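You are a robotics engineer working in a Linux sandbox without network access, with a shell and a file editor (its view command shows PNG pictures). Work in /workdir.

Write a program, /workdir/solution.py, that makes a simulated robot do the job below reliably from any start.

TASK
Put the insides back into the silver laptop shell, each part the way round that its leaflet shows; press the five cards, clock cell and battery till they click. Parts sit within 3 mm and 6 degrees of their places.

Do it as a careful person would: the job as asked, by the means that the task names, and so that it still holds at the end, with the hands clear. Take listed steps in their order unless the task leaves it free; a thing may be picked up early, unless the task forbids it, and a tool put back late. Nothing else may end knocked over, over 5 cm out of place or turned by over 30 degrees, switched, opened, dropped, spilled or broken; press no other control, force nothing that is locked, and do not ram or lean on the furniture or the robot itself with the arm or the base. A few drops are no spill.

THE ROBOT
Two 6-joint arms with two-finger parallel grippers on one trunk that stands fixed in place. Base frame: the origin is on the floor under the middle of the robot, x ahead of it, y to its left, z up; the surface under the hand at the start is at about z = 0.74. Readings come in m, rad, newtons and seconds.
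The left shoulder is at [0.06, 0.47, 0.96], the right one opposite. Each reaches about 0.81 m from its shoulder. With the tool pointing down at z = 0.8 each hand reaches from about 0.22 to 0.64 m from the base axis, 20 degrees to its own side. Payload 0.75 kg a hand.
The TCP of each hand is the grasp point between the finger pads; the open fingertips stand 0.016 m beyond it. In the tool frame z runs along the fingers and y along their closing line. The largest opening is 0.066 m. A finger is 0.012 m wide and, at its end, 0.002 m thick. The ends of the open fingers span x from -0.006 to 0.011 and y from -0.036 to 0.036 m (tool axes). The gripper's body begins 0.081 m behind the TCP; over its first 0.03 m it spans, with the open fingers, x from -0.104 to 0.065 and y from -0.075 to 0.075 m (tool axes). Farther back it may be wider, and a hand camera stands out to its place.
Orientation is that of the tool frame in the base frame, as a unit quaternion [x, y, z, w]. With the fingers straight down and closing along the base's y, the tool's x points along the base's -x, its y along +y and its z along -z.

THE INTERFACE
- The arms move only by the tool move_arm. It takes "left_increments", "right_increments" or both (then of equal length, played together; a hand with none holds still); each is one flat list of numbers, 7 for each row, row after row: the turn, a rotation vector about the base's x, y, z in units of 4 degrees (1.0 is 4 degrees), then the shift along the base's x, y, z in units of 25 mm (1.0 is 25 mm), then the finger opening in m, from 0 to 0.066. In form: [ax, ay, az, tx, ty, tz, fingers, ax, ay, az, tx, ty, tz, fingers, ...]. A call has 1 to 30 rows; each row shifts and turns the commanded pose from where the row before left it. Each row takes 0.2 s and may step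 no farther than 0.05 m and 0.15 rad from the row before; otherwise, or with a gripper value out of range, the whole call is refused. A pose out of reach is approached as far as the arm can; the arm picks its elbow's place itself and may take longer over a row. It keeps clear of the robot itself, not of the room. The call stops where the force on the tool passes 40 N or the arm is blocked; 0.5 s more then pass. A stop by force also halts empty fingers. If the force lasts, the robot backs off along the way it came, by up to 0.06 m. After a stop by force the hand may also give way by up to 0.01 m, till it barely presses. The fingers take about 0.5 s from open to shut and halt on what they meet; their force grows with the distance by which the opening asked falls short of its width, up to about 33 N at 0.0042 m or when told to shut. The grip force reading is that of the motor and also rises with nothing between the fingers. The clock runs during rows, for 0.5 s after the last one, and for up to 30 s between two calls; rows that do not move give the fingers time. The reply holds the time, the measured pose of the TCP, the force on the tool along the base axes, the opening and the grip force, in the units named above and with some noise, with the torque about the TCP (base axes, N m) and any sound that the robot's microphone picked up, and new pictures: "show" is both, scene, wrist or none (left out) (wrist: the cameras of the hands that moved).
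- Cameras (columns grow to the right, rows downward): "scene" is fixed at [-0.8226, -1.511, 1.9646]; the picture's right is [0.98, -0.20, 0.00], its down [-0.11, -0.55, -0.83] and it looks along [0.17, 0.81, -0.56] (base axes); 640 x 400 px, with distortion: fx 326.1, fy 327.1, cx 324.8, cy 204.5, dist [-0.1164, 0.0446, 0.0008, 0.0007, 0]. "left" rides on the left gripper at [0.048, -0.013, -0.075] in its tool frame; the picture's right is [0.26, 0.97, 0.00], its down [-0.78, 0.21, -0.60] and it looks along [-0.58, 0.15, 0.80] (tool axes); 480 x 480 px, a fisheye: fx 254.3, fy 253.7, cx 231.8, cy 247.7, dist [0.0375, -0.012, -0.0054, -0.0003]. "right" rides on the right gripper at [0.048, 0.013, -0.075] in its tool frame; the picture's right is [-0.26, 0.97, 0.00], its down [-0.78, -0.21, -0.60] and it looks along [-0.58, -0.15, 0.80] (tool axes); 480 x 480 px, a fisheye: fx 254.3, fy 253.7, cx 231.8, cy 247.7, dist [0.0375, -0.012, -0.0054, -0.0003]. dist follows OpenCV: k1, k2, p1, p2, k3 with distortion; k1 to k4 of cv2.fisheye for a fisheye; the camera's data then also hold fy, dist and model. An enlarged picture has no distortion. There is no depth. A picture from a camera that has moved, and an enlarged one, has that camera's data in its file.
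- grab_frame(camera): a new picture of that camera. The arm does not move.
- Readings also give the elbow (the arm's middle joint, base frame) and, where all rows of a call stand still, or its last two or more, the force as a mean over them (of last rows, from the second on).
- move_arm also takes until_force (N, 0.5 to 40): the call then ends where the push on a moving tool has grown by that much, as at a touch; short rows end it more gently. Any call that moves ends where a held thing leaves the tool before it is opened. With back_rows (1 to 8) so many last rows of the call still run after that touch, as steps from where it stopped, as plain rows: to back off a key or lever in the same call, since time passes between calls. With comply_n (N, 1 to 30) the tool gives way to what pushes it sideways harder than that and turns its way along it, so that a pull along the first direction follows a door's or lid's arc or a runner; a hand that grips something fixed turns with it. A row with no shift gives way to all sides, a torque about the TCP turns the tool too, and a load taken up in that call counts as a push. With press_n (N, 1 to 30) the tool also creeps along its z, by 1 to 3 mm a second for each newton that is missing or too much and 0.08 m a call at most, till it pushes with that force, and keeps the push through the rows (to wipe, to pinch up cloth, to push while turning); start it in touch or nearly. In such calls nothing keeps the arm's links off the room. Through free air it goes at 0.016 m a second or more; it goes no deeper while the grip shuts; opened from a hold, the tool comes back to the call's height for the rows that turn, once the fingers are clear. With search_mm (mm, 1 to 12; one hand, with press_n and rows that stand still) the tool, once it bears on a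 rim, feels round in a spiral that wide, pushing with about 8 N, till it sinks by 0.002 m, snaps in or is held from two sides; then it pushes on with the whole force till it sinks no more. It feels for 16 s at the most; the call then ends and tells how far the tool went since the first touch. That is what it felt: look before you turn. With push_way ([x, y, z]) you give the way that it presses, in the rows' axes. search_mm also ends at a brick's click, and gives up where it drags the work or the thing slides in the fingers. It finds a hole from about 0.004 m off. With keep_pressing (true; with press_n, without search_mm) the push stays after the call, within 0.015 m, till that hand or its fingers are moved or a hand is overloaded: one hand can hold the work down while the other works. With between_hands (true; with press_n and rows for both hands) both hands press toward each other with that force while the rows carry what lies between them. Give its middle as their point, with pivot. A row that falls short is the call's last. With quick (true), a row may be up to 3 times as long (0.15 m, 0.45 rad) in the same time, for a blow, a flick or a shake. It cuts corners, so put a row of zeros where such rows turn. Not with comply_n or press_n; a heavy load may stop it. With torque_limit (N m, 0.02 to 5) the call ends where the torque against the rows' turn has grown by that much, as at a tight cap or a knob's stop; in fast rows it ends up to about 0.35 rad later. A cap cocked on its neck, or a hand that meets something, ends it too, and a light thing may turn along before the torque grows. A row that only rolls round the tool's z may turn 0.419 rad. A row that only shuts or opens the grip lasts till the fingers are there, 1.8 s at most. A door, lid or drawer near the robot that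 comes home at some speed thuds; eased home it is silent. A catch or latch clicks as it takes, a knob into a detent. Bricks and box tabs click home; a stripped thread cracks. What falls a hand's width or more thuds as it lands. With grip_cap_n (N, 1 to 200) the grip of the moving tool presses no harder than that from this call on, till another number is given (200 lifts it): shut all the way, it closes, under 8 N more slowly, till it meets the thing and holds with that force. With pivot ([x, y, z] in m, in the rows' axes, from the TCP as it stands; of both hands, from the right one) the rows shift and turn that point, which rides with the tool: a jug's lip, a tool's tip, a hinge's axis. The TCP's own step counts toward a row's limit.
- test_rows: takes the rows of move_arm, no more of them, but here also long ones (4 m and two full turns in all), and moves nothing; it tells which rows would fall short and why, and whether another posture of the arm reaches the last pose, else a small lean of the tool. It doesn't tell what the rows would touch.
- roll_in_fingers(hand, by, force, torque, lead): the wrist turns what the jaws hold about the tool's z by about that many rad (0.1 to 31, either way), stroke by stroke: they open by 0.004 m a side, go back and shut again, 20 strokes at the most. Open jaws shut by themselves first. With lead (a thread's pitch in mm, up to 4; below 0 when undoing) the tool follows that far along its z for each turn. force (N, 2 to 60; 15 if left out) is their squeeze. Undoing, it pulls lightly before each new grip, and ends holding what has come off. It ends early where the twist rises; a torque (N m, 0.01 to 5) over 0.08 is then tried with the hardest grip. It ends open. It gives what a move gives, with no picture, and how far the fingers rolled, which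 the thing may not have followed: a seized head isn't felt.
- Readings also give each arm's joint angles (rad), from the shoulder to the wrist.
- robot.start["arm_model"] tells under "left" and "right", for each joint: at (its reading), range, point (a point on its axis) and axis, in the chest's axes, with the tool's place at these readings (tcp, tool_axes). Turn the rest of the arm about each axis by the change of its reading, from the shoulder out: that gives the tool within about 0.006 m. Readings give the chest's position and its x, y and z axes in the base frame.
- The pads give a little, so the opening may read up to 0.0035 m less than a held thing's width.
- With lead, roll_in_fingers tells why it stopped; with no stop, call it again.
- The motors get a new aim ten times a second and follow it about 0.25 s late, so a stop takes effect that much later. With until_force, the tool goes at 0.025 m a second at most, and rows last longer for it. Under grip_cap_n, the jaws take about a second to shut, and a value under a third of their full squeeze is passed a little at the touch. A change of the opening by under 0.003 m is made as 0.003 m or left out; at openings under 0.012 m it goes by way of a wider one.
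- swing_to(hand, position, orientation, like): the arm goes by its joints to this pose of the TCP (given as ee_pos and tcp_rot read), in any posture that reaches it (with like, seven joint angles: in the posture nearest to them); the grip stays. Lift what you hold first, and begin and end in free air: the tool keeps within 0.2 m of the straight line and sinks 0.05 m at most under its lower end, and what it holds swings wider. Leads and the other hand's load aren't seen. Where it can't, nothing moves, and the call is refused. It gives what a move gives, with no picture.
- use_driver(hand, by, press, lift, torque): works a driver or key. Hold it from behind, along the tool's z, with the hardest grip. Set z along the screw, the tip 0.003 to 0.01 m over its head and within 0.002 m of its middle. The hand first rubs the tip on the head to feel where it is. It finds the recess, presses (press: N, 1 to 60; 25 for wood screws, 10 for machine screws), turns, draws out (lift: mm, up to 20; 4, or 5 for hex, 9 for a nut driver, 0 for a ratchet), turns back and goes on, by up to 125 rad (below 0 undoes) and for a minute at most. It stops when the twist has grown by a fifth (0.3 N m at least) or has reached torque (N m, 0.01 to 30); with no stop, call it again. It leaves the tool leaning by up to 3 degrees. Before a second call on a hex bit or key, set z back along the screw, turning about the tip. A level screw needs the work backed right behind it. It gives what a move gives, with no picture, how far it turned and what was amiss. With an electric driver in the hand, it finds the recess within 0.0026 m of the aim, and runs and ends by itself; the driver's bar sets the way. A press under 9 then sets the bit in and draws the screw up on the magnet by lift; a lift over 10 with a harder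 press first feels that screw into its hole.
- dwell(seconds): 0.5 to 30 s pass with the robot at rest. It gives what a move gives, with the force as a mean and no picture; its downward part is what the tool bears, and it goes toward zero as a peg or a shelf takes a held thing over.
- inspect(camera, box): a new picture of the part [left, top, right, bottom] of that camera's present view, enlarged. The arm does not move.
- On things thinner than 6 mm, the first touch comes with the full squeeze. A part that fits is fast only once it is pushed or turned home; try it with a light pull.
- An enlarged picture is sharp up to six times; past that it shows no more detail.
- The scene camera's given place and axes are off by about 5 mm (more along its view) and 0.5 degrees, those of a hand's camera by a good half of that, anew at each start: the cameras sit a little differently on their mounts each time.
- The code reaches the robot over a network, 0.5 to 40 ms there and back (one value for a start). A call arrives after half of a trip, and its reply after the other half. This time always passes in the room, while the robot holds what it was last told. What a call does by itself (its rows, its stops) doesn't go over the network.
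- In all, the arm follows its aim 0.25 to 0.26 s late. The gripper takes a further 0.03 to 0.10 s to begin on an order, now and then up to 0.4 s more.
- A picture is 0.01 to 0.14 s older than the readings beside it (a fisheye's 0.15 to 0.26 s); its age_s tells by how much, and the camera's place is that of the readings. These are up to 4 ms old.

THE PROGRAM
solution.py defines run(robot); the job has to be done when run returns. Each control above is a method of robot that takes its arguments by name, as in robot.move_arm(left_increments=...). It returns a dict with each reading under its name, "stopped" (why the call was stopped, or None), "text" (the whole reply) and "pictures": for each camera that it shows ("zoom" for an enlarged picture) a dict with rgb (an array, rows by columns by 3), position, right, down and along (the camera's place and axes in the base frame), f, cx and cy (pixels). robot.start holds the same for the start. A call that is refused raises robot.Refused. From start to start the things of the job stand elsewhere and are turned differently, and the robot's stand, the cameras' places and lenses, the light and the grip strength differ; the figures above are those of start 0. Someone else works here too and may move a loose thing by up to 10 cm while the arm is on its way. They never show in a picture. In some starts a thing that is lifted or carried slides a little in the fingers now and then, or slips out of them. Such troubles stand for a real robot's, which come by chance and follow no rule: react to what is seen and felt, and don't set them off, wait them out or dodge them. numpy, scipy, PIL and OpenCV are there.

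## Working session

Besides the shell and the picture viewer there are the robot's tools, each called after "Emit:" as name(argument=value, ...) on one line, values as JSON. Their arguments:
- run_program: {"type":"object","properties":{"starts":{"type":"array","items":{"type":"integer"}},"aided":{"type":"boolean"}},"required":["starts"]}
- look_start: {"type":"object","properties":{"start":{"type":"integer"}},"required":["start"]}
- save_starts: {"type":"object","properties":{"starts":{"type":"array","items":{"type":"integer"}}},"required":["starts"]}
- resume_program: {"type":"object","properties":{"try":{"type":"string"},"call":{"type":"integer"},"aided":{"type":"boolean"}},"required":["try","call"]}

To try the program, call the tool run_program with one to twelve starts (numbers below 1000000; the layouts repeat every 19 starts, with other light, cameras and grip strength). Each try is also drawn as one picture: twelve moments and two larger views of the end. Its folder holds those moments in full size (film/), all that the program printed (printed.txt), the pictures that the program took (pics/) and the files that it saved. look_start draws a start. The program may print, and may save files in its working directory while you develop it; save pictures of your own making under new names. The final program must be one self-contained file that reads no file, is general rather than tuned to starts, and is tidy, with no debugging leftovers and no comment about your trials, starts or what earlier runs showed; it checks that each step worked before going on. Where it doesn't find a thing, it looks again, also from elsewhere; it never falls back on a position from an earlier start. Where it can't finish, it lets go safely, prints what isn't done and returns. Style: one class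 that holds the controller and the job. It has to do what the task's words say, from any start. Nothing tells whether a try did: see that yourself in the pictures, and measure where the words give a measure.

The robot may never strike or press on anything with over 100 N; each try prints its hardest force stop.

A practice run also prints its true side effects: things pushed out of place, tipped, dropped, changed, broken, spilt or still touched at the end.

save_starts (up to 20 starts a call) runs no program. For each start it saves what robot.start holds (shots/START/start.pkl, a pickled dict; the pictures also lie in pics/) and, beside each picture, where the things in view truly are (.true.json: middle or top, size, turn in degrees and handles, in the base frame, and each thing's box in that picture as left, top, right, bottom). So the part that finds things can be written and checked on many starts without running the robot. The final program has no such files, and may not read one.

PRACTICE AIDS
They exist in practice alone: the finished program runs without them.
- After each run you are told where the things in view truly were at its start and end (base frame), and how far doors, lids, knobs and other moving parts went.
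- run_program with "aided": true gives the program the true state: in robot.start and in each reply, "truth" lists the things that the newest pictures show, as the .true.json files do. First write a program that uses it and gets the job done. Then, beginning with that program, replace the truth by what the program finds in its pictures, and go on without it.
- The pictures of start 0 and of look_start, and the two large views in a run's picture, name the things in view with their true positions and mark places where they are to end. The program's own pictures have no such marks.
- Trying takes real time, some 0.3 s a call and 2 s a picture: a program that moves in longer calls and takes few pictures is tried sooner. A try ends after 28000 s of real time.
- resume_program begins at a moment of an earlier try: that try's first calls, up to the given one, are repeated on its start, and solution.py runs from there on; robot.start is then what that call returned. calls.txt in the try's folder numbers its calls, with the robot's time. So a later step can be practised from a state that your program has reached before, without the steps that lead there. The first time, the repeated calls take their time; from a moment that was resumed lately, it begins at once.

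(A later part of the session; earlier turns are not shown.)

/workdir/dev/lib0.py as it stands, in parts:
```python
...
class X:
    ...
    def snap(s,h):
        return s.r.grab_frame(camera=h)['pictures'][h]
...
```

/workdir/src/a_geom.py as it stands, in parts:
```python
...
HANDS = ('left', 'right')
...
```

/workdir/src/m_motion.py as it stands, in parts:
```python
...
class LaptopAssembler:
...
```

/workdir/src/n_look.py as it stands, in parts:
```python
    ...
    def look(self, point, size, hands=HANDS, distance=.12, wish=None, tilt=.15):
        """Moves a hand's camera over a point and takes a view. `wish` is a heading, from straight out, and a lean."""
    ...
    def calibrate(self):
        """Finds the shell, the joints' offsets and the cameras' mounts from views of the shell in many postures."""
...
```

```bash
cd /workdir; cat src/m_motion.py src/n_look.py; cat dev/t13.py dev/v1.py dev/mk.sh
```

```text
WIDEST = .066
TABLE = .74
TIP = pose((0, 0, .016))
BODY = MM * np.array([(x, y, z) for x in (-104, -20, 65) for y in (-75, 0, 75) for z in (-97, -127)])
LANDMARKS = MM * np.array([(-115, 80, 8), (110, 85, 8), (-115, -25, 8), (135, -90, 8), (55, -80, 8), (45, 45, 8), (-80, -95, 8)])
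POSTURES = (0, 5), (0, -20), (0, 42), (70, 18), (140, -8), (-70, 30), (-140, -8), (0, 30), (35, 42)
ERROR_SPREAD = np.r_[np.tile([.02, .01, .01, .04, .04, .04, .003, .003, .003, .006, .006, .006], 2), .1, .1, .001, .0002, .0002, .2]
PARKED = {hand: pose((.3, SHOULDER[hand][1], .93), tool_axes(0)) for hand in HANDS}


class Setback(Exception):
    """A step that did not work out."""


class LaptopAssembler:
    def __init__(self, robot):
        self.robot = robot
        self.reading = robot.start
        self.offsets = {hand: np.zeros(6) for hand in HANDS}
        self.mount = {hand: np.eye(4) for hand in HANDS}
        self.lens = {hand: inverse(forward(hand, self.joints(hand))[0] @ TIP) @ camera_pose(robot.start['pictures'][hand])
                     for hand in HANDS}
        self.table = TABLE
        self.shell = None
        self.blur = {hand: 5 * MM for hand in HANDS}
        self.opening = {hand: WIDEST for hand in HANDS}
        self.aim = {hand: self.joints(hand) + slack(hand, self.joints(hand))[0] for hand in HANDS}

    # Moving. All poses are those of the point between the fingertips.

    def joints(self, hand):
        rough = np.array(self.reading[hand + '_joint angles'])[[0, 1, 3, 4, 5, 6]] * MIRROR[hand]
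        tool = pose(self.reading[hand + '_ee_pos'], Rotation.from_quat(self.reading[hand + '_tcp_rot']).as_matrix())
        fine = backward(hand, tool, rough)
        return fine if fine is not None and np.abs(fine - rough).max() < .03 else rough

    def tip(self, hand):
        return forward(hand, self.joints(hand) + self.offsets[hand])[0] @ TIP

    def solve(self, hand, tip, near=None):
        q = backward(hand, tip @ inverse(TIP), near)
        return None if q is None else q - self.offsets[hand]

    def force(self, hand):
        return np.array(self.reading[hand + '_ft_force'])

    def line(self, hand, goals, pace, start=None, near=None):
        """Joint angles along straight lines through the goals, one set for each row."""
        start, path = (self.tip(hand), [self.joints(hand)]) if start is None else (start, [near])
        for goal in goals:
            step = difference(goal, start)
            count = int(max(norm(step[:3]) / pace, norm(step[3:]) / min(.11, 10 * pace))) + 1
            for share in np.arange(1, count + 1) / count:
                path.append(self.solve(hand, nudged(start, step * share), path[-1]))
                if path[-1] is None:
                    raise Setback('out of reach')
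            start = goal
        return path[1:]

    def play(self, hand, path, push=None, opening=None, wait=0, free=True, **options):
        """Follows joint angles, aiming ahead by the joints' sag and friction and by the force to push with."""
        if opening is not None:
            self.opening[hand] = float(np.clip(opening, 0, WIDEST))
        start = before = self.joints(hand)
        sense, aims = np.zeros(6), []
        for q, force in zip(path, np.broadcast_to(np.zeros(3) if push is None else push, (len(path), 3))):
            sense = np.clip(sense + (q - before) / .0007, -1, 1)
            sag, band = slack(hand, q)
            aims.append(q + sag + band * sense + force @ forward(hand, q)[1][:3] / STIFFNESS)
            before = q
        stopped = self.send(hand, aims + [aims[-1] if aims else self.aim[hand]] * wait, options)
        q = self.joints(hand)
        sag, band = slack(hand, q)
        if free and not stopped:
            slid = (q - start) * sense > .0015
            lead = self.aim[hand] - q - sag
            self.aim[hand] = self.aim[hand] + .7 * (np.where(slid, band * sense, np.clip(lead, -band, band)) - lead)
        return stopped

    def send(self, hand, aims, options):
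        rows, before = [], forward(hand, self.aim[hand])[0]
        for aim in aims:
            after = forward(hand, aim)[0]
            step = difference(after, before)
            count = int(max(norm(step[:3]) / .048, norm(step[3:]) / .145)) + 1
            rows += [[*step[3:] / count / (4 * DEG), *step[:3] / count / .025, self.opening[hand]]] * count
            before = after
        for first in range(0, len(rows), 30):
            increments = [float(value) for row in rows[first:first + 30] for value in row]
            self.reading = self.robot.move_arm(**{hand + '_increments': increments}, **options)
            if self.reading['stopped']:
                self.aim[hand] = self.joints(hand)
                return self.reading['stopped']
        self.aim[hand] = aims[-1]

    def move(self, hand, *goals, pace=.02, **options):
        return self.play(hand, self.line(hand, goals, pace), **options)

    def settle(self, hand, goal, within=.5 * MM, tries=4, **options):
        for _ in range(tries):
            self.move(hand, goal, pace=.004, **options)
            miss = difference(goal, self.tip(hand))
            if max(norm(miss[:3]), norm(miss[3:]) * .05) < within:
                break

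    def arc(self, hand, start, goal, first):
        """Joint angles along a straight line, with the wrist turning the way that its joints allow."""
        last = self.solve(hand, goal)
        if last is None:
            raise Setback('out of reach')
        count = int(max(norm(goal[:3, 3] - start[:3, 3]) / .035, np.abs(last - first).max() / .12)) + 1
        path = []
        for share in np.arange(1, count + 1) / count:
            q = first + share * (last - first)
            between = forward(hand, q + self.offsets[hand])[0] @ TIP
            straight = self.solve(hand, pose(start[:3, 3] + share * (goal[:3, 3] - start[:3, 3]), between[:3, :3]), q)
            path.append(straight if within_limits(straight) else q)
        return path

    def allowed(self, hand, tip, margin=.02):
        """Whether the arm reaches a pose with its gripper clear of the table and of the robot's own stand."""
        body = apply(tip, BODY)
        return (body[:, 2].min() > self.table + .028 and tip[0, 3] > .19 and np.all((body[:, 0] > .16) | (body[:, 2] > .93))
                and within_limits(self.solve(hand, tip), margin))

    def raised(self, hand, tip, height):
        """A pose over the given one, at that height at least, and drawn in as far as the arm's reach needs."""
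        inward = unit((SHOULDER[hand] - tip[:3, 3]) * (1, 1, 0))
        for back in np.arange(0, .1, .005):
            goal = shifted(tip, UP * max(0, height - tip[2, 3]) + inward * back)
            if within_limits(self.solve(hand, goal), 0):
                return goal
        return tip

    def travel(self, hand, goal, height=.085, **options):
        """Takes a hand to a pose, above everything on the table and with the other hand out of the way."""
        other = HANDS[hand == 'left']
        if norm(self.tip(other)[:2, 3] - goal[:2, 3]) < .33 and norm(self.tip(other)[:3, 3] - PARKED[other][:3, 3]) > .05:
            self.travel(other, PARKED[other])
        start = self.tip(hand)
        step = difference(goal, start)
        if norm(step[:2]) < .012 and norm(step[3:]) < .15:
            return self.move(hand, goal, **options)
        first, last = (self.raised(hand, tip, self.table + height) for tip in (start, goal))
        path = self.line(hand, [first], .02) if first[2, 3] > start[2, 3] else []
        path += self.arc(hand, first, last, path[-1] if path else self.joints(hand))
        path += self.line(hand, [goal], .02, last, path[-1]) if last[2, 3] > goal[2, 3] else []
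        return self.play(hand, path, **options)

    # Looking.

    def snapshot(self, hand, point, size):
        """An enlarged view round a point from where the hand is now."""
        lens, tip = self.robot.start['pictures'][hand], self.tip(hand)
        ray = apply(inverse(tip @ self.mount[hand] @ self.lens[hand]), point)
        half = np.clip(lens['f'] * np.arctan(size / 2 / norm(ray)), 45, 200)
        middle = (lens['cx'], lens['cy']) + unit(ray[:2]) * lens['f'] * np.arctan2(norm(ray[:2]), ray[2])
        middle = np.clip(middle, half, 480 - half)
        picture = self.robot.inspect(camera=hand, box=[int(edge) for edge in (*(middle - half), *(middle + half))])['pictures']['zoom']
        joints = self.joints(hand)
        given = inverse(forward(hand, joints)[0] @ TIP) @ camera_pose(picture)
        view = make_view(picture, tip @ self.mount[hand] @ given)
        view.hand, view.joints, view.given = hand, joints, given
        return hide(view, fingers(tip, self.reading[hand + '_finger_gap'], self.blur[hand]))

    def look(self, point, size, hands=HANDS, distance=.12, wish=None, tilt=.15):
        """Moves a hand's camera over a point and takes a view. `wish` is a heading, from straight out, and a lean."""
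        options = []
        for hand in hands:
            outward = np.arctan2(*(point - SHOULDER[hand])[1::-1])
            wished = tool_axes(outward + wish[0] * DEG, wish[1] * DEG) if wish else None
            for heading in outward + np.radians([0, 35, -35, 70, -70, 105, -105, 140, -140]):
                for lean in np.radians([-20, -8, 5, 18, 30, 42]):
                    axes = tool_axes(heading, lean)
                    ray = axes @ (-np.sin(tilt), 0, np.cos(tilt))
                    tip = point - axes @ self.lens[hand][:3, 3] - ray * max(distance, size * .9)
                    tip = pose(tip + ray / ray[2] * max(0, self.table + .058 - tip[2]), axes)
                    if self.allowed(hand, tip, .05):
                        travel = norm(self.solve(hand, tip) - self.joints(hand))
                        options.append((norm(turn_vector(axes @ wished.T)) if wish else np.arccos(-ray[2]) + .1 * travel, hand, tip))
        if not options:
            raise Setback('no place to look from')
        _, hand, tip = min(options, key=lambda option: option[0])
        self.travel(hand, tip, wait=1, opening=WIDEST)
        return self.snapshot(hand, point, size)

    def find_shell(self, hand):
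        """A first view of the whole shell, and the shell's pose in it."""
        for x, y in ((.39, .04), (.45, -.1), (.45, .18), (.3, 0)):
            point = np.array([x, y, self.table + .006])
            view = self.look(point, .42, [hand], tilt=.1)
            fits = [fit(SHAPES['shell'], flat(x, y, self.table, yaw + half), [view], [.02] * 3 + [.06] * 3, .025)
                    for _, x, y, yaw in search('shell', survey(view, point, .33, .003), 3) for half in (0, np.pi)]
            best = max(fits, key=lambda found: found.quality * found.count)
            if best.quality > .65 and best.count > 120:
                return view, best
        raise Setback('the shell was not found')

    def calibrate(self):
        """Finds the shell, the joints' offsets and the cameras' mounts from views of the shell in many postures."""
        sightings, errors = [], np.zeros(30)
        for hand in HANDS:
            sightings.append(self.find_shell(hand))
            origin = self.shell if self.shell is not None else flat(*sightings[0][1].pose[:2, 3], TABLE, yaw_of(sightings[0][1].pose))
            errors = self.adjust(sightings, errors * (np.arange(30) < 24), origin)
            marks = apply(self.shell, LANDMARKS)
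            marks = marks[np.argsort(norm(marks - SHOULDER[hand]))]
            for mark, wish in zip(marks[[1, 0, 2, 3, 0, 1, 0, 4, 2]], POSTURES):
                view = self.look(mark, .16, [hand], wish=wish)
                found = fit(SHAPES['shell'], self.shell, [view], [.005] * 3 + [.02] * 3, 3 * self.blur[hand])
                if found.quality > .65 and found.count > 80:
                    sightings.append((view, found))
                    errors = self.adjust(sightings, errors, origin)
                    self.blur[hand] = max(1.5 * MM, .75 * self.blur[hand])
            if self.blur[hand] > 1.5 * MM:
                raise Setback('the %s arm could not be calibrated' % hand)

    def adjust(self, sightings, errors, origin):
        """Solves for both arms' joint offsets and camera mounts and for the shell's shift from `origin`."""
        measured = []
        for view, found in sightings:
            camera = inverse(found.pose) @ view.camera
            focus = pose(camera[:3, 3] - camera[:3, 2] * camera[2, 3] / camera[2, 2])
            lever = np.eye(6)
            lever[:3, 3:] = np.cross(focus[:3, 3], np.eye(3))
            spread = lever @ np.linalg.inv(found.information + np.eye(6)) @ lever.T + np.diag([.3 * MM] * 3 + [.0015] * 3) ** 2
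            measured.append((view, inverse(camera) @ focus, inverse(focus), np.linalg.inv(np.linalg.cholesky(spread))))

        def unpack(values, hand):
            first, place = 12 * HANDS.index(hand), pose(self.lens[hand][:3, 3])
            return values[first:first + 6], nudged(place, values[first + 6:first + 12]) @ inverse(place)

        def misses(values):
            arms, shell = {hand: unpack(values, hand) for hand in HANDS}, inverse(nudged(origin, values[24:]))
            return np.concatenate([values / ERROR_SPREAD] + [
                weight @ difference(back @ shell @ forward(view.hand, view.joints + arms[view.hand][0])[0] @ TIP
                                    @ arms[view.hand][1] @ view.given @ focus, np.eye(4))
                for view, focus, back, weight in measured])

        errors = least_squares(misses, errors, loss='soft_l1', f_scale=2, x_scale=.001, ftol=1e-4).x
        for hand in HANDS:
            self.offsets[hand], self.mount[hand] = unpack(errors, hand)
        self.shell = nudged(origin, errors[24:])
        self.table = self.shell[2, 3]
        return errors

import pickle,time
np.set_printoptions(precision=2,suppress=True,linewidth=200)
def pack(v):
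    d=dict(vars(v));d['image']=(np.clip(np.exp(v.image[...,:3])-14+.5,0,255).astype(np.uint8),v.image[...,3]>.5);return d
def run(robot):
    a=LaptopAssembler(robot);V=[];snap=a.snapshot;T={}
    def s2(h,p,s):
        v=snap(h,p,s);V.append(dict(pack(v),point=p,size=s));return v
    a.snapshot=s2;t=time.process_time();adj=a.adjust;E=[]
    def adj2(s,e,o):
        e=adj(s,e,o);E.append((len(s),'%.2f/%d'%(s[-1][1].quality,s[-1][1].count),e));return e
    a.adjust=adj2
    try: a.calibrate()
    except Setback as e: print(e)
    print([e[1] for e in E]);e=E[-1][2];print(np.degrees(e[:6]),e[6:12]*1e3,np.degrees(e[12:18]),e[18:24]*1e3,a.shell[:3,3],yaw_of(a.shell)/DEG,time.process_time()-t)
    n=len(V)
    for h in HANDS[::-1]:
        sg=1 if h=='left' else -1
        for x,y in((.28,.15),(.5,.15),(.69,.15),(.69,.37),(.5,.37),(.28,.37),(.28,.59),(.5,.59),(.69,.59)):
            try: a.look(np.array([x,y*sg,a.table+.008]),.3,[h],distance=.3,tilt=0)
            except Setback as e: print(x,y,e)
    pickle.dump((V,n,a.shell,robot.grab_frame(camera='scene')['truth']),open('V.pkl','wb'))
exec(open('dev/vis.py').read())
def loadV(r):
    V,n,shell,truth=pickle.load(open(r+'/V.pkl','rb'));out=[]
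    for d in V:
        rgb,m=d['image'];out.append(SimpleNamespace(**{**d,'image':np.dstack([tones(rgb),m.astype(np.float32)])}))
    return out,n,shell,truth
if __name__=='__main__':
    V,n,shell,truth=loadV(sys.argv[1])
    sheet([overlay(v,[]) for v in V[n:]],cols=6,size=300)
cd /workdir; cat src/[a-z]_*.py "$@" > solution.py; python3 -m py_compile solution.py && wc -l solution.py
```

```bash
cd /workdir; cat dev/vis.py; cat dev/lib2.py; cat dev/sheet.py; ls runs; cat shots/0/pics/000_scene.true.json | head -c 3000
```

```text
import sys,pickle,ast,time,glob;sys.path.insert(0,'/workdir/dev')
from sheet import sheet
for f in('a_geom','b_models','c_vision'): exec(open('/workdir/src/%s.py'%f).read())
np.set_printoptions(precision=2,suppress=True,linewidth=200)
def loadD(): return sum([pickle.load(open('/workdir/runs/%s/D.pkl'%r,'rb')) for r in('028_start3','030_start3')],[])
def rgb_of(view): return np.clip(np.exp(view.image[...,:3])-14,0,255)
def overlay(view,items,zoom=1.,gamma=.7,crop=False):
    im=(255*(rgb_of(view)/255)**gamma*(.6+.4*view.image[...,3:])).astype(np.uint8);off=np.zeros(2)
    if crop:
        uv=project(view,apply(items[0][1],corners(items[0][0])));c=(uv.max(0)+uv.min(0))/2;w=min(np.ptp(uv,axis=0).max()*.6,240);off=np.clip(c-w,0,480-2*w).astype(int);im=im[off[1]:off[1]+int(2*w),off[0]:off[0]+int(2*w)];zoom*=480/len(im)
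    im=cv2.resize(im,None,fx=zoom,fy=zoom,interpolation=cv2.INTER_CUBIC)
    for solids,P in items:
        step=max(.2*MM,1.26*abs(apply(inverse(P),view.camera[:3,3])[2])/view.focal);m=match_edges(solids,P,view,step,6)
        if not m: continue
        s,p=pick_peaks(m.scores,np.zeros(len(m.scores)),1.);ok=(p>.55)&(abs(s)<1.8)
        for u,o in zip((project(view,apply(P,m.points))-off+.5)*zoom-.5,ok): cv2.circle(im,tuple(np.rint(u*8).astype(int)),7,(0,255,0) if o else (255,0,0),-1,cv2.LINE_AA,3)
    return im
class Source:
    def __init__(s,name):
        s.text=open('/workdir/src/b_models.py').read();t=ast.parse(s.text);d=[n for n in t.body if isinstance(n,ast.Assign) and getattr(n.targets[0],'id','')=='SHAPES'][0].value
        node=d.values[[k.value for k in d.keys].index(name)];s.spans=[];s.v=[]
        class T(ast.NodeTransformer):
            def visit_UnaryOp(_,n):
                return _.num(n,-n.operand.value) if isinstance(n.operand,ast.Constant) else _.generic_visit(n)
            def visit_Constant(_,n): return _.num(n,n.value) if not isinstance(n.value,str) else n
            def num(_,n,v):
                s.spans.append((n.lineno,n.col_offset,n.end_col_offset));s.v.append(v);return ast.parse('V[%d]'%(len(s.v)-1),mode='eval').body
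        s.code=compile(ast.fix_missing_locations(ast.Expression(T().visit(node))),'m','eval');s.v=np.array(s.v,float)
        s.ctx=[s.text.split('\n')[l-1][max(0,a-14):a]+'['+s.text.split('\n')[l-1][a:b]+']' for l,a,b in s.spans]
    def make(s,v): return eval(s.code,{**globals(),'V':v})
def refine(name,views,poses,shared=False,sigma=1.,pose_doubt=None,tie=None):
    """one linear step; poses per view (or shared); prints suggested numbers"""
    S=Source(name);solids=S.make(S.v);n=len(S.v)
    def pts(v):
        so=S.make(v);rings=[level(b,b.high if up else b.low) for a,b in zip(solids,so) for up in([True] if a.high==a.low else [True,False])]
        return np.vstack(rings),np.vstack([np.roll(r,-1,0) for r in rings])
    A0,B0=pts(S.v);dA=[];dB=[]
    for k in range(n):
        A,B=pts(S.v+np.eye(n)[k]*1e-3);dA.append((A-A0)*1e3);dB.append((B-B0)*1e3)
    dA=np.array(dA);dB=np.array(dB);R=[];Sc=[];st=[]
    for i,(v,P) in enumerate(zip(views,poses)):
        step=max(.2*MM,1.26*abs(apply(inverse(P),v.camera[:3,3])[2])/v.focal);m=match_edges(solids,P,v,step,10)
        if not m: continue
        J=np.einsum('knc,nc->nk',dA[:,m.edge]*(1-m.share[:,None])+dB[:,m.edge]*m.share[:,None],m.rows[:,:3])
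        Z=np.zeros((len(J),6*len(views)+6));Z[:,6*i:6*i+6]=m.rows;Z[:,-6:]=m.rows;R.append(np.c_[J,Z]);Sc.append(m.scores)
    R=np.vstack(R);Sc=np.vstack(Sc);pd=np.array(pose_doubt if pose_doubt is not None else [.004]*3+[.02]*3)
    W=np.diag(np.r_[np.ones(n)/sigma**2,np.tile(1/pd**2,len(views)),1/np.array([.005,.005,.0003,.003,.003,.05])**2]);x=np.zeros(R.shape[1])
    for sp in(8,6,4,3,2,2,1.5,1.5,1.2):
        s,p=pick_peaks(Sc,R@x,sp);w=np.clip(2*p-.7,0,1)/(1+((s-R@x)/sp)**2)**2/6
        H=R.T*w@R+W;x=np.linalg.solve(H,R.T*w@s)
    sd=np.sqrt(np.diag(np.linalg.inv(H)))[:n]
    return S,x[:n],sd,[P@nudged(np.eye(4),x[n+6*i:n+6*i+6]+x[-6:]) for i,P in enumerate(poses)]
def suggest(S,dx,sd):
    L=S.text.split('\n');ls=sorted({l for l,_,_ in S.spans})
    for (l,a,b),v,d,e in sorted(zip(S.spans,S.v,dx,sd),reverse=True):
        if abs(d)>.12: L[l-1]=L[l-1][:a]+'%g→%.1f%s'%(v,v+d,'?' if e>.4 else '')+L[l-1][b:]
    for l in ls: print(L[l-1].strip())
def colours(solids,views,poses):
    C={}
    for v,P in zip(views,poses):
        eye=apply(inverse(P),v.camera[:3,3]);c=cast(eye,corners(solids));o=c.min(0);st=max(np.ptp(c,axis=0).max()/500,.0002);f=paint(solids,eye,o,np.ptp(c,axis=0),st)
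        ok=cv2.erode(f,np.ones((3,3)))==cv2.dilate(f,np.ones((3,3)));g=np.dstack(np.meshgrid(np.arange(f.shape[1]),np.arange(f.shape[0]))+(0*f,))*st+np.r_[o,0]
        im=sample(v.image,project(v,apply(P,g)));ok&=im[...,3]>.99
        for k in np.unique(f[ok]):
            if k: C.setdefault((solids[(k-1)//2].colour,'top' if k%2 else 'side'),[]).append(np.median(np.exp(im[ok&(f==k)][:,:3])-14,0))
    for k,c in sorted(C.items()): print('  ',k,np.median(c,0).astype(int),np.percentile(np.mean(c,1),[5,95]).astype(int),end=';')
    print()
import pickle
np.set_printoptions(precision=1,suppress=True,linewidth=200)
PICS=[]
def start3(robot):
    a=LaptopAssembler(robot)
    a.offsets={'left':np.radians([-0.46,0.37,-0.52,1.56,2.6,0.59])*MIRROR['left'],'right':np.radians([0.72,-0.28,-0.23,-2.5,0.48,2.15])}
    a.opening={h:robot.start[h+'_finger_gap'] for h in HANDS}
    return a
def see(a,h,n,tag=''):
    r=a.robot.grab_frame(camera=h);PICS.append((tag,r['pictures'][h]));pickle.dump(PICS,open('P.pkl','wb'));t=[t for t in r['truth'] if n in t['name']]
    if not t: t=[t for t in a.robot.grab_frame(camera='scene')['truth'] if n in t['name']]
    t=t[0];print(tag,'tip',a.tip(h)[:3,3]*1e3,'F',a.force(h),n,t['centre'],t['yaw'],t['tilt']);return flat(*t['centre'][:2],.74,t['yaw']*DEG)
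def stand(a,h,n,F,L,t,gap,pre=4,hc=.004):
    u=F[:3,0];R=tool_axes(yaw_of(F),12*DEG);corner=R@[-.006,0,0]
    def at(p): return pose(p-corner,R)
    P=apply(F,[-L/2-.008,0,hc])
    a.move(h,at(P+UP*.06),opening=gap,pace=.04);a.settle(h,at(P+UP*.015),.0015);a.settle(h,at(P),.0008)
    G=at(P+u*.018)
    for k in range(5):
        b=a.tip(h)[:3,3];a.move(h,G,pace=.003,push=u*pre,free=False);d=(a.tip(h)[:3,3]-b)@u
        G=shifted(G,u*((a.tip(h)[:3,3]-G[:3,3])@u+.002));print('adv',d*1e3)
        if d<.0012: break
    P=a.tip(h)[:3,3]+corner;hc=P[2]-.74;see(a,h,n,'contact')
    for a0,a1 in((0,8),(8,20),(20,45),(45,70),(70,90)):
        A=np.radians(np.linspace(a0,a1,(a1-a0)//2+1)[1:])
        path=[a.solve(h,at(P+u*(L-L*np.cos(f)-(t-hc)*np.sin(f))+UP*(L*np.sin(f)+hc*np.cos(f)-hc))) for f in A]
        push=[pre*(u*np.cos(f)-UP*np.sin(f))+.6*(u*np.sin(f)+UP*np.cos(f)) for f in A]
        a.play(h,path,push=np.array(push),free=False);see(a,h,n,'arc%d'%a1)
    a.move(h,shifted(a.tip(h),UP*.03),pace=.004);return see(a,h,n,'off')
def stand2(a,h,n,F,L,t,pre=3,hc=.002,roll=12,follow=0,side=1):
    u=F[:3,0];v=F[:3,1]
    def at(p,f=0):
        R=turn(v*(follow*min(f,50*DEG)-roll*DEG))@tool_axes(yaw_of(F)+side*np.pi/2);return pose(p+R[:,1]*np.sign(R[:,1]@u)*.033,R)
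    def cp(): T=a.tip(h);return T[:3,3]-T[:3,1]*np.sign(T[:3,1]@u)*.033
    P=apply(F,[-L/2-.008,0,hc])
    a.move(h,at(P+UP*.06),opening=.066,pace=.04);a.settle(h,at(P+UP*.015),.0015);a.settle(h,at(P),.0008)
    for k in range(8):
        b=cp();G=P+u*((b-P)@u+.003);a.move(h,at(G),pace=.003,push=u*pre*.5,free=False);d=(cp()-b)@u;print('adv %.1f'%(d*1e3),end=' ')
        if d<.0012: break
    P=cp();hc=P[2]-.74;see(a,h,n,'contact');print(P*1e3)
    for a0,a1 in((0,10),(10,20),(20,28),(28,36),(36,46),(46,58),(58,70),(70,80),(80,90)):
        A=np.radians(np.linspace(a0,a1,(a1-a0)//2+1)[1:])
        path=[a.solve(h,at(P+u*(L-L*np.cos(f)-(t-hc)*np.sin(f))+UP*(L*np.sin(f)+hc*np.cos(f)-hc),f)) for f in A]
        push=[pre/max(np.cos(f),.5)*(u*np.cos(f)-UP*np.sin(f))+.6*(u*np.sin(f)+UP*np.cos(f)) for f in A]
        a.play(h,path,push=np.array(push),free=False);see(a,h,n,'arc%d'%a1)
    a.move(h,shifted(a.tip(h),UP*.03),pace=.004);return see(a,h,n,'off')
def camE(robot,h):
    s=robot.start;p=s['pictures'][h]
    return inverse(pose(s[h+'_ee_pos'],Rotation.from_quat(s[h+'_tcp_rot']).as_matrix())@TIP)@pose(p['position'],np.array([p['right'],p['down'],p['along']]).T)
def fish(p,c):
    r=np.hypot(c[0],c[1]);th=np.arctan2(r,c[2]);k=p['dist'];td=th*(1+k[0]*th**2+k[1]*th**4+k[2]*th**6+k[3]*th**8)
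    return np.array([p['cx']+p['f']*td*c[0]/r,p['cy']+p['fy']*td*c[1]/r])
import cv2,numpy as np,pickle,sys
def sheet(ims,out='/tmp/a.png',cols=3,size=480,labels=None):
    t=[]
    for i,im in enumerate(ims):
        s=size/max(im.shape[:2]); im=cv2.resize(im,None,fx=s,fy=s,interpolation=cv2.INTER_AREA if s<1 else cv2.INTER_CUBIC)
        if im.ndim==2: im=np.dstack([im]*3)
        c=np.zeros((size,size,3),np.uint8);c[:im.shape[0],:im.shape[1]]=im[:size,:size]
        if labels: cv2.putText(c,str(labels[i]),(3,14),0,.5,(255,0,255),1)
        t.append(c)
    while len(t)%cols: t.append(t[0]*0)
    cv2.imwrite(out,np.vstack([np.hstack(t[i:i+cols]) for i in range(0,len(t),cols)])[...,::-1])
if __name__=='__main__':
    P=pickle.load(open(sys.argv[1],'rb'))
    ks=sys.argv[3:]
    sheet([np.rot90(P[k]['rgb'],2).copy() for k in ks],sys.argv[2],labels=ks)
002_start1
003_start0
004_start0
005_start0
006_start0
007_start0
008_start0
009_start1
009_start2
009_start3
010_start3
011_start3
012_start3
013_start3
014_start3
015_start3
016_start3
017_start3
018_start3
019_start3
020_start3
021_start1
021_start2
021_start3
022_start3
023_start3
024_start3
025_start3
026_start3
027_start3
028_start3
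029_start3
030_start3
031_start3
{"time_s": 0.0, "things": [{"name": "silver laptop shell", "centre": [0.413, 0.029, 0.749], "size": [0.37, 0.245, 0.019], "yaw": 96.0, "tilt": 0, "foot_top_z": [0.74, 0.759], "box": [424, 189, 487, 226]}, {"name": "blue main board", "centre": [0.376, 0.353, 0.748], "size": [0.145, 0.183, 0.016], "yaw": -89.0, "tilt": 0, "foot_top_z": [0.74, 0.756], "box": [412, 178, 442, 190]}, {"name": "black blower", "centre": [0.321, 0.521, 0.745], "size": [0.06, 0.06, 0.01], "yaw": -95.0, "tilt": 0, "foot_top_z": [0.74, 0.75], "box": [406, 171, 416, 176]}, {"name": "disk caddy", "centre": [0.444, 0.5, 0.745], "size": [0.07, 0.1, 0.01], "yaw": -87.0, "tilt": 0, "foot_top_z": [0.74, 0.749], "box": [419, 170, 434, 176]}, {"name": "slim disc drive", "centre": [0.39, -0.257, 0.747], "size": [0.129, 0.128, 0.014], "yaw": -90.0, "tilt": 0, "foot_top_z": [0.74, 0.753], "box": [464, 225, 491, 242]}, {"name": "card reader", "centre": [0.283, -0.407, 0.744], "size": [0.06, 0.042, 0.008], "yaw": 92.0, "tilt": 0, "foot_top_z": [0.74, 0.748], "box": [468, 248, 480, 258]}, {"name": "small port board", "centre": [0.433, -0.375, 0.744], "size": [0.026, 0.042, 0.008], "yaw": -38.0, "tilt": 0, "foot_top_z": [0.74, 0.748], "box": [491, 243, 496, 249]}, {"name": "yellow charging jack", "centre": [0.287, -0.315, 0.747], "size": [0.012, 0.016, 0.015], "yaw": -154.0, "tilt": 0, "foot_top_z": [0.74, 0.755]}, {"name": "small speaker", "centre": [0.588, 0.287, 0.746], "size": [0.024, 0.038, 0.012], "yaw": -88.0, "tilt": 0, "foot_top_z": [0.74, 0.752]}, {"name": "left lid hinge", "centre": [0.673, 0.413, 0.766], "size": [0.034, 0.038, 0.052], "yaw": -49.0, "tilt": 0, "foot_top_z": [0.74, 0.792]}, {"name": "small speaker", "centre": [0.616, -0.101, 0.746], "size": [0.024, 0.038,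 0.012], "yaw": -66.0, "tilt": 0, "foot_top_z": [0.74, 0.752]}, {"name": "right lid hinge", "centre": [0.666, 0.35, 0.766], "size": [0.034, 0.038, 0.052], "yaw": 83.0, "tilt": 0, "foot_top_z": [0.74, 0.792]}, {"name": "copper heat pipe", "centre": [0.56, 0.419, 0.753], "size": [0.136, 0.066, 0.016], "yaw": -86.0, "tilt": 0, "foot_top_z": [0.745, 0.761], "box": [437, 171, 452, 180]}, {"name": "dual core chip", "centre": [0.657, -0.416, 0.755], "size": [0.035, 0.035, 0.004], "yaw": 5.0, "tilt": 0, "foot_top_z": [0.753, 0.757], "box": [525, 240, 534, 245]}, {"name": "long battery block", "centre": [0.629, 0.092, 0.749], "size": [0.204, 0.044, 0.018], "yaw": -76.0, "tilt": 0, "foot_top_z": [0.74, 0.758], "box": [470, 191, 490, 207]}, {"name": "memory card", "centre": [0.639, -0.221, 0.754], "size": [0.03, 0.068, 0.003], "yaw": -85.0, "tilt": 0, "foot_top_z": [0.753, 0.756], "box": [501, 221, 511, 226]}]}
```

View /workdir/start0/pics/000_scene.png

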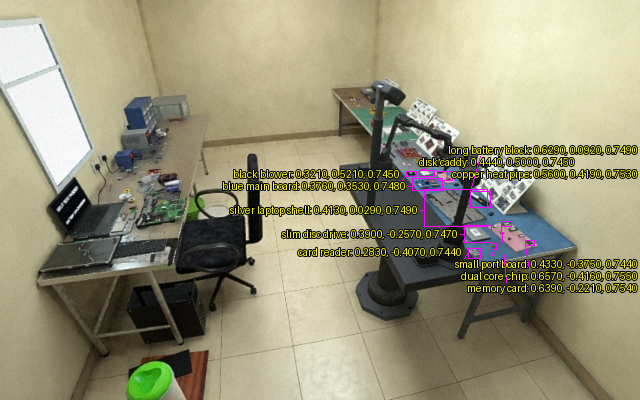

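View /workdir/dev/leaf.png

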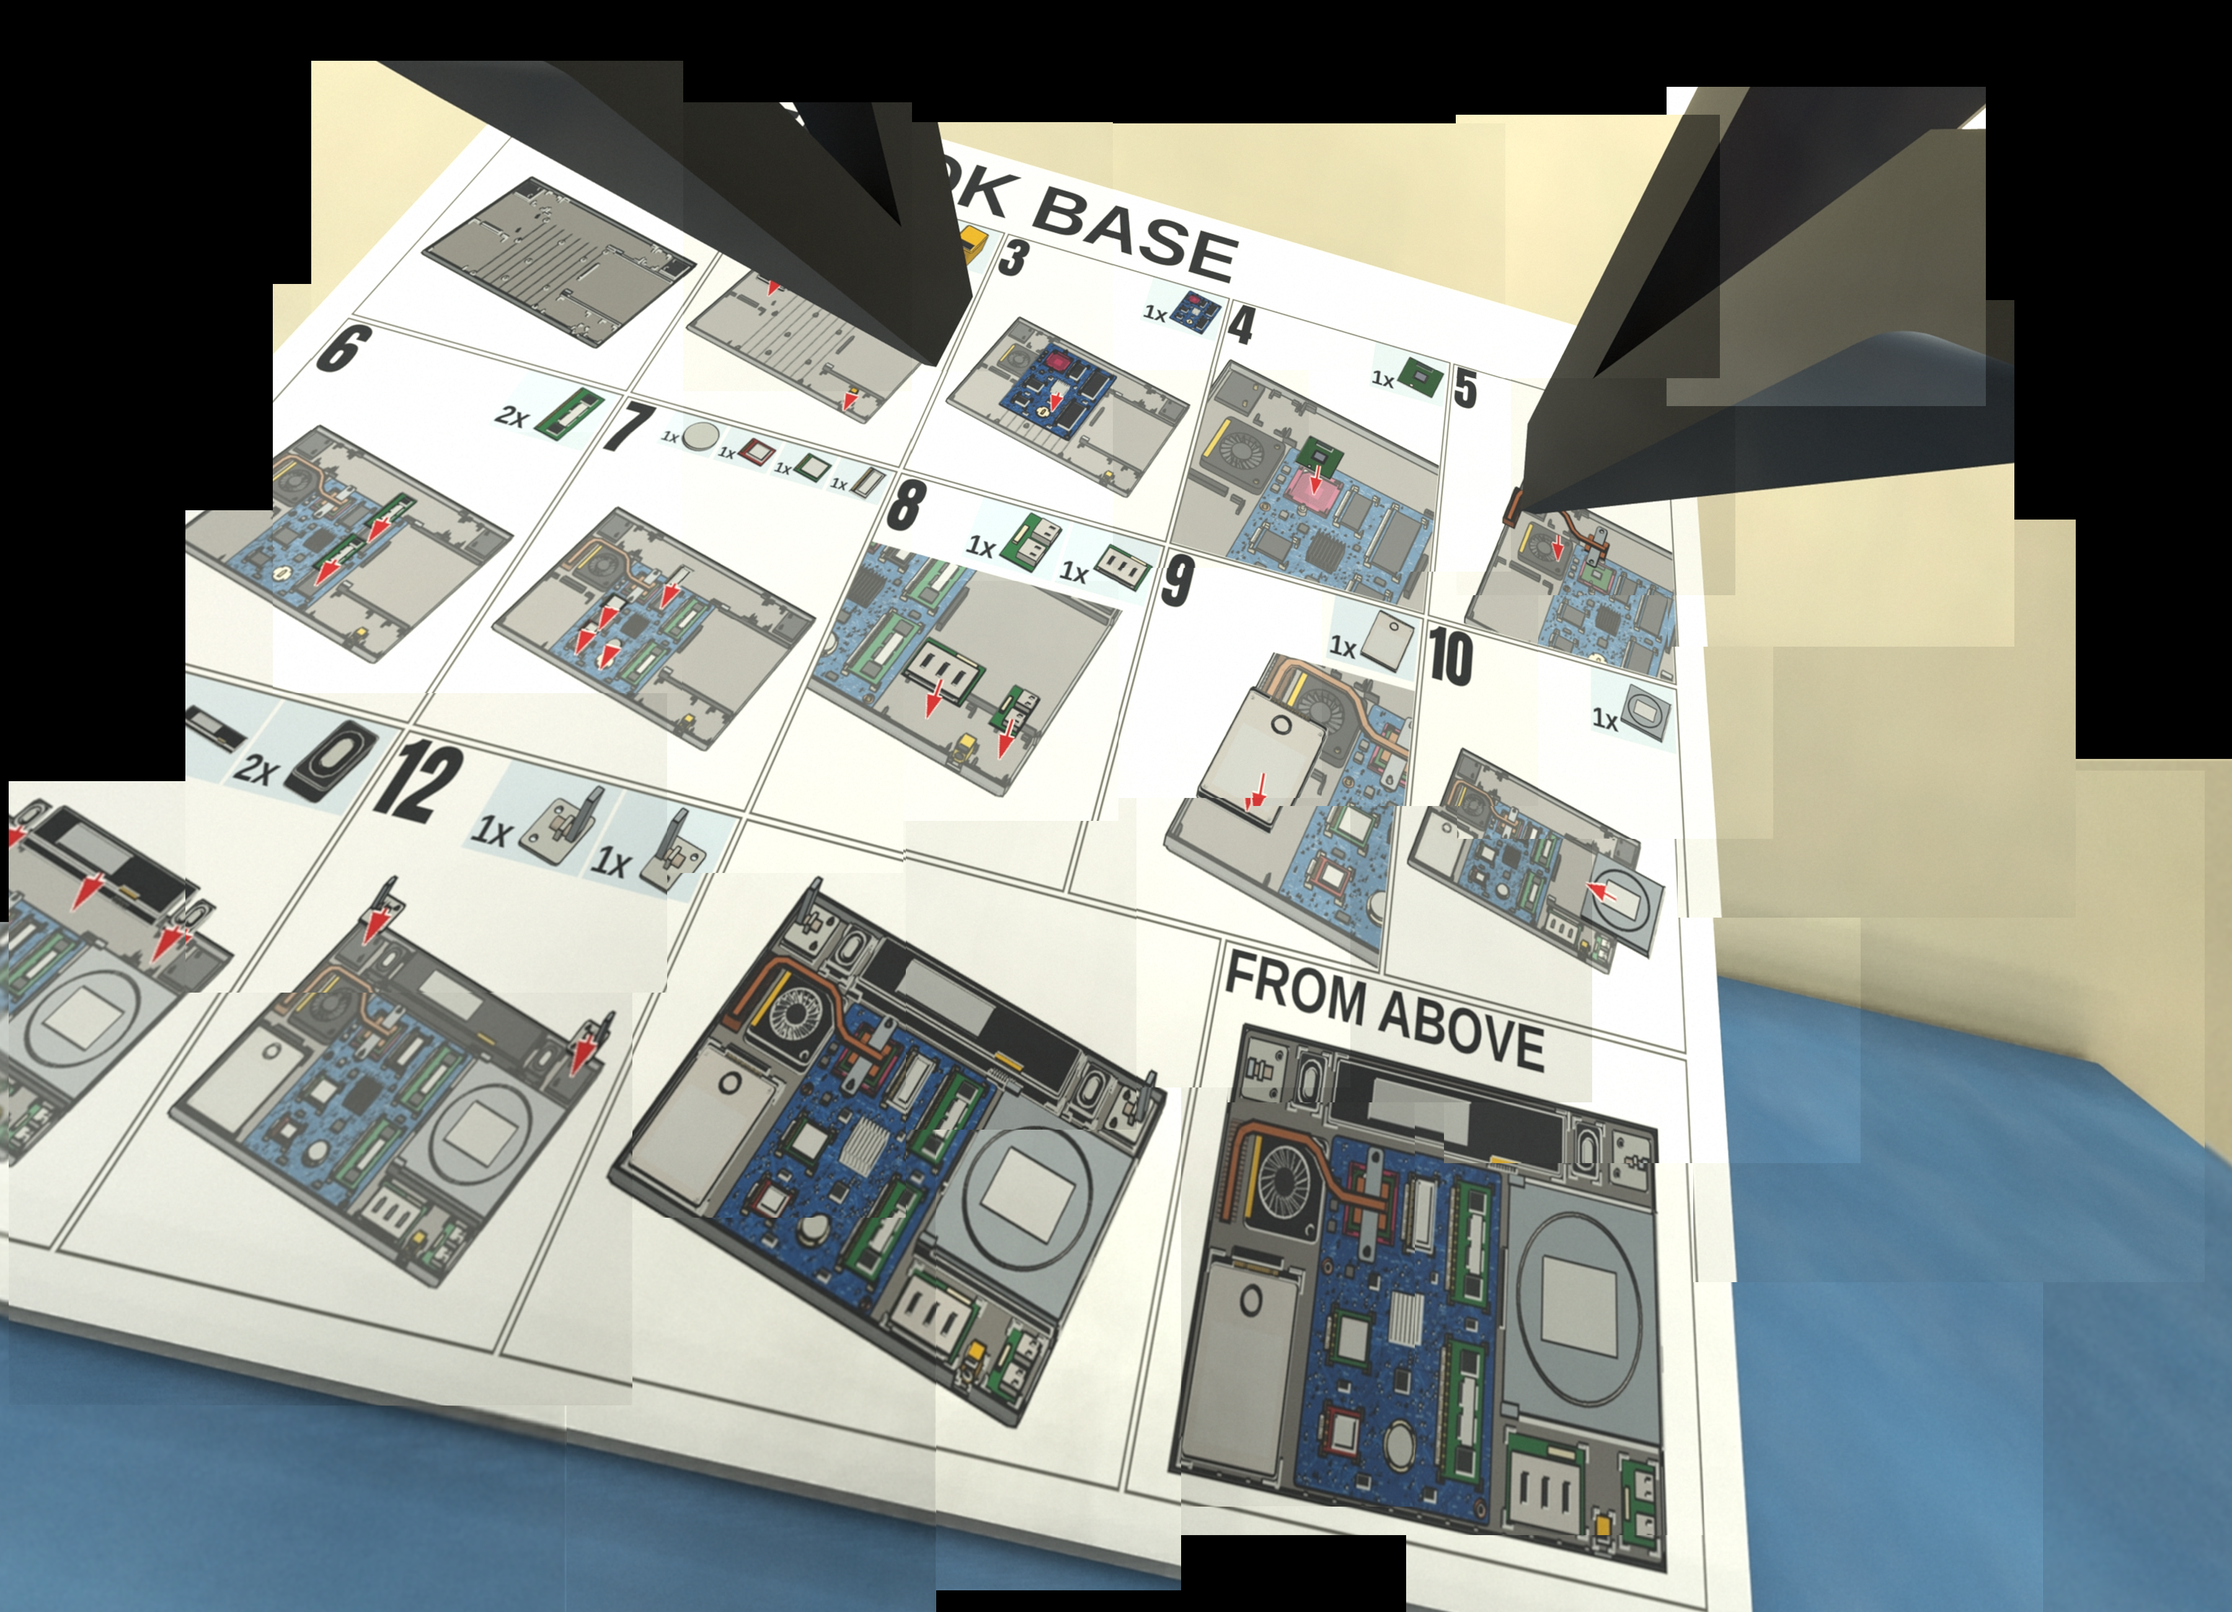

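```bash
cd /workdir; df -h /workdir | tail -1; du -sh runs; cat > dev/t14.py <<'E'

import pickle,time
np.set_printoptions(precision=2,suppress=True,linewidth=200)
def pack(v):
    d=dict(vars(v));d['image']=(np.clip(np.exp(v.image[...,:3])-14+.5,0,255).astype(np.uint8),v.image[...,3]>.5);return d
class Spy:
    def __init__(s,r): s.r=r;s.T={}
    def __getattr__(s,k): return getattr(s.r,k)
    def inspect(s,**k):
        o=s.r.inspect(**k)
        for t in o.get('truth',[]): s.T[t['name'],round(t['centre'][0],2),round(t['centre'][1],2)]=t
        return o
def run(robot):
    robot=Spy(robot)
    a=LaptopAssembler(robot);V=[];snap=a.snapshot
    try: a.calibrate()
    except Setback as e: print(e)
    def s2(h,p,s):
        v=snap(h,p,s);V.append(dict(pack(v),point=p,size=s));return v
    a.snapshot=s2
    for h in HANDS[::-1]:
        sg=1 if h=='left' else -1
        for x,y in((.29,.13),(.48,.11),(.67,.11),(.67,.32),(.48,.32),(.29,.32),(.29,.53),(.48,.53),(.67,.53)):
            try: a.look(np.array([x,y*sg,a.table+.008]),.38,[h],distance=.3,tilt=0)
            except Setback as e: print(x,y,e)
    pickle.dump((V,0,a.shell,list(robot.T.values())),open('V.pkl','wb'))
E
bash dev/mk.sh dev/t14.py
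```

```text
/dev/vda        252G  2.3G   79G   3% /
718M	runs
769 solution.py
```

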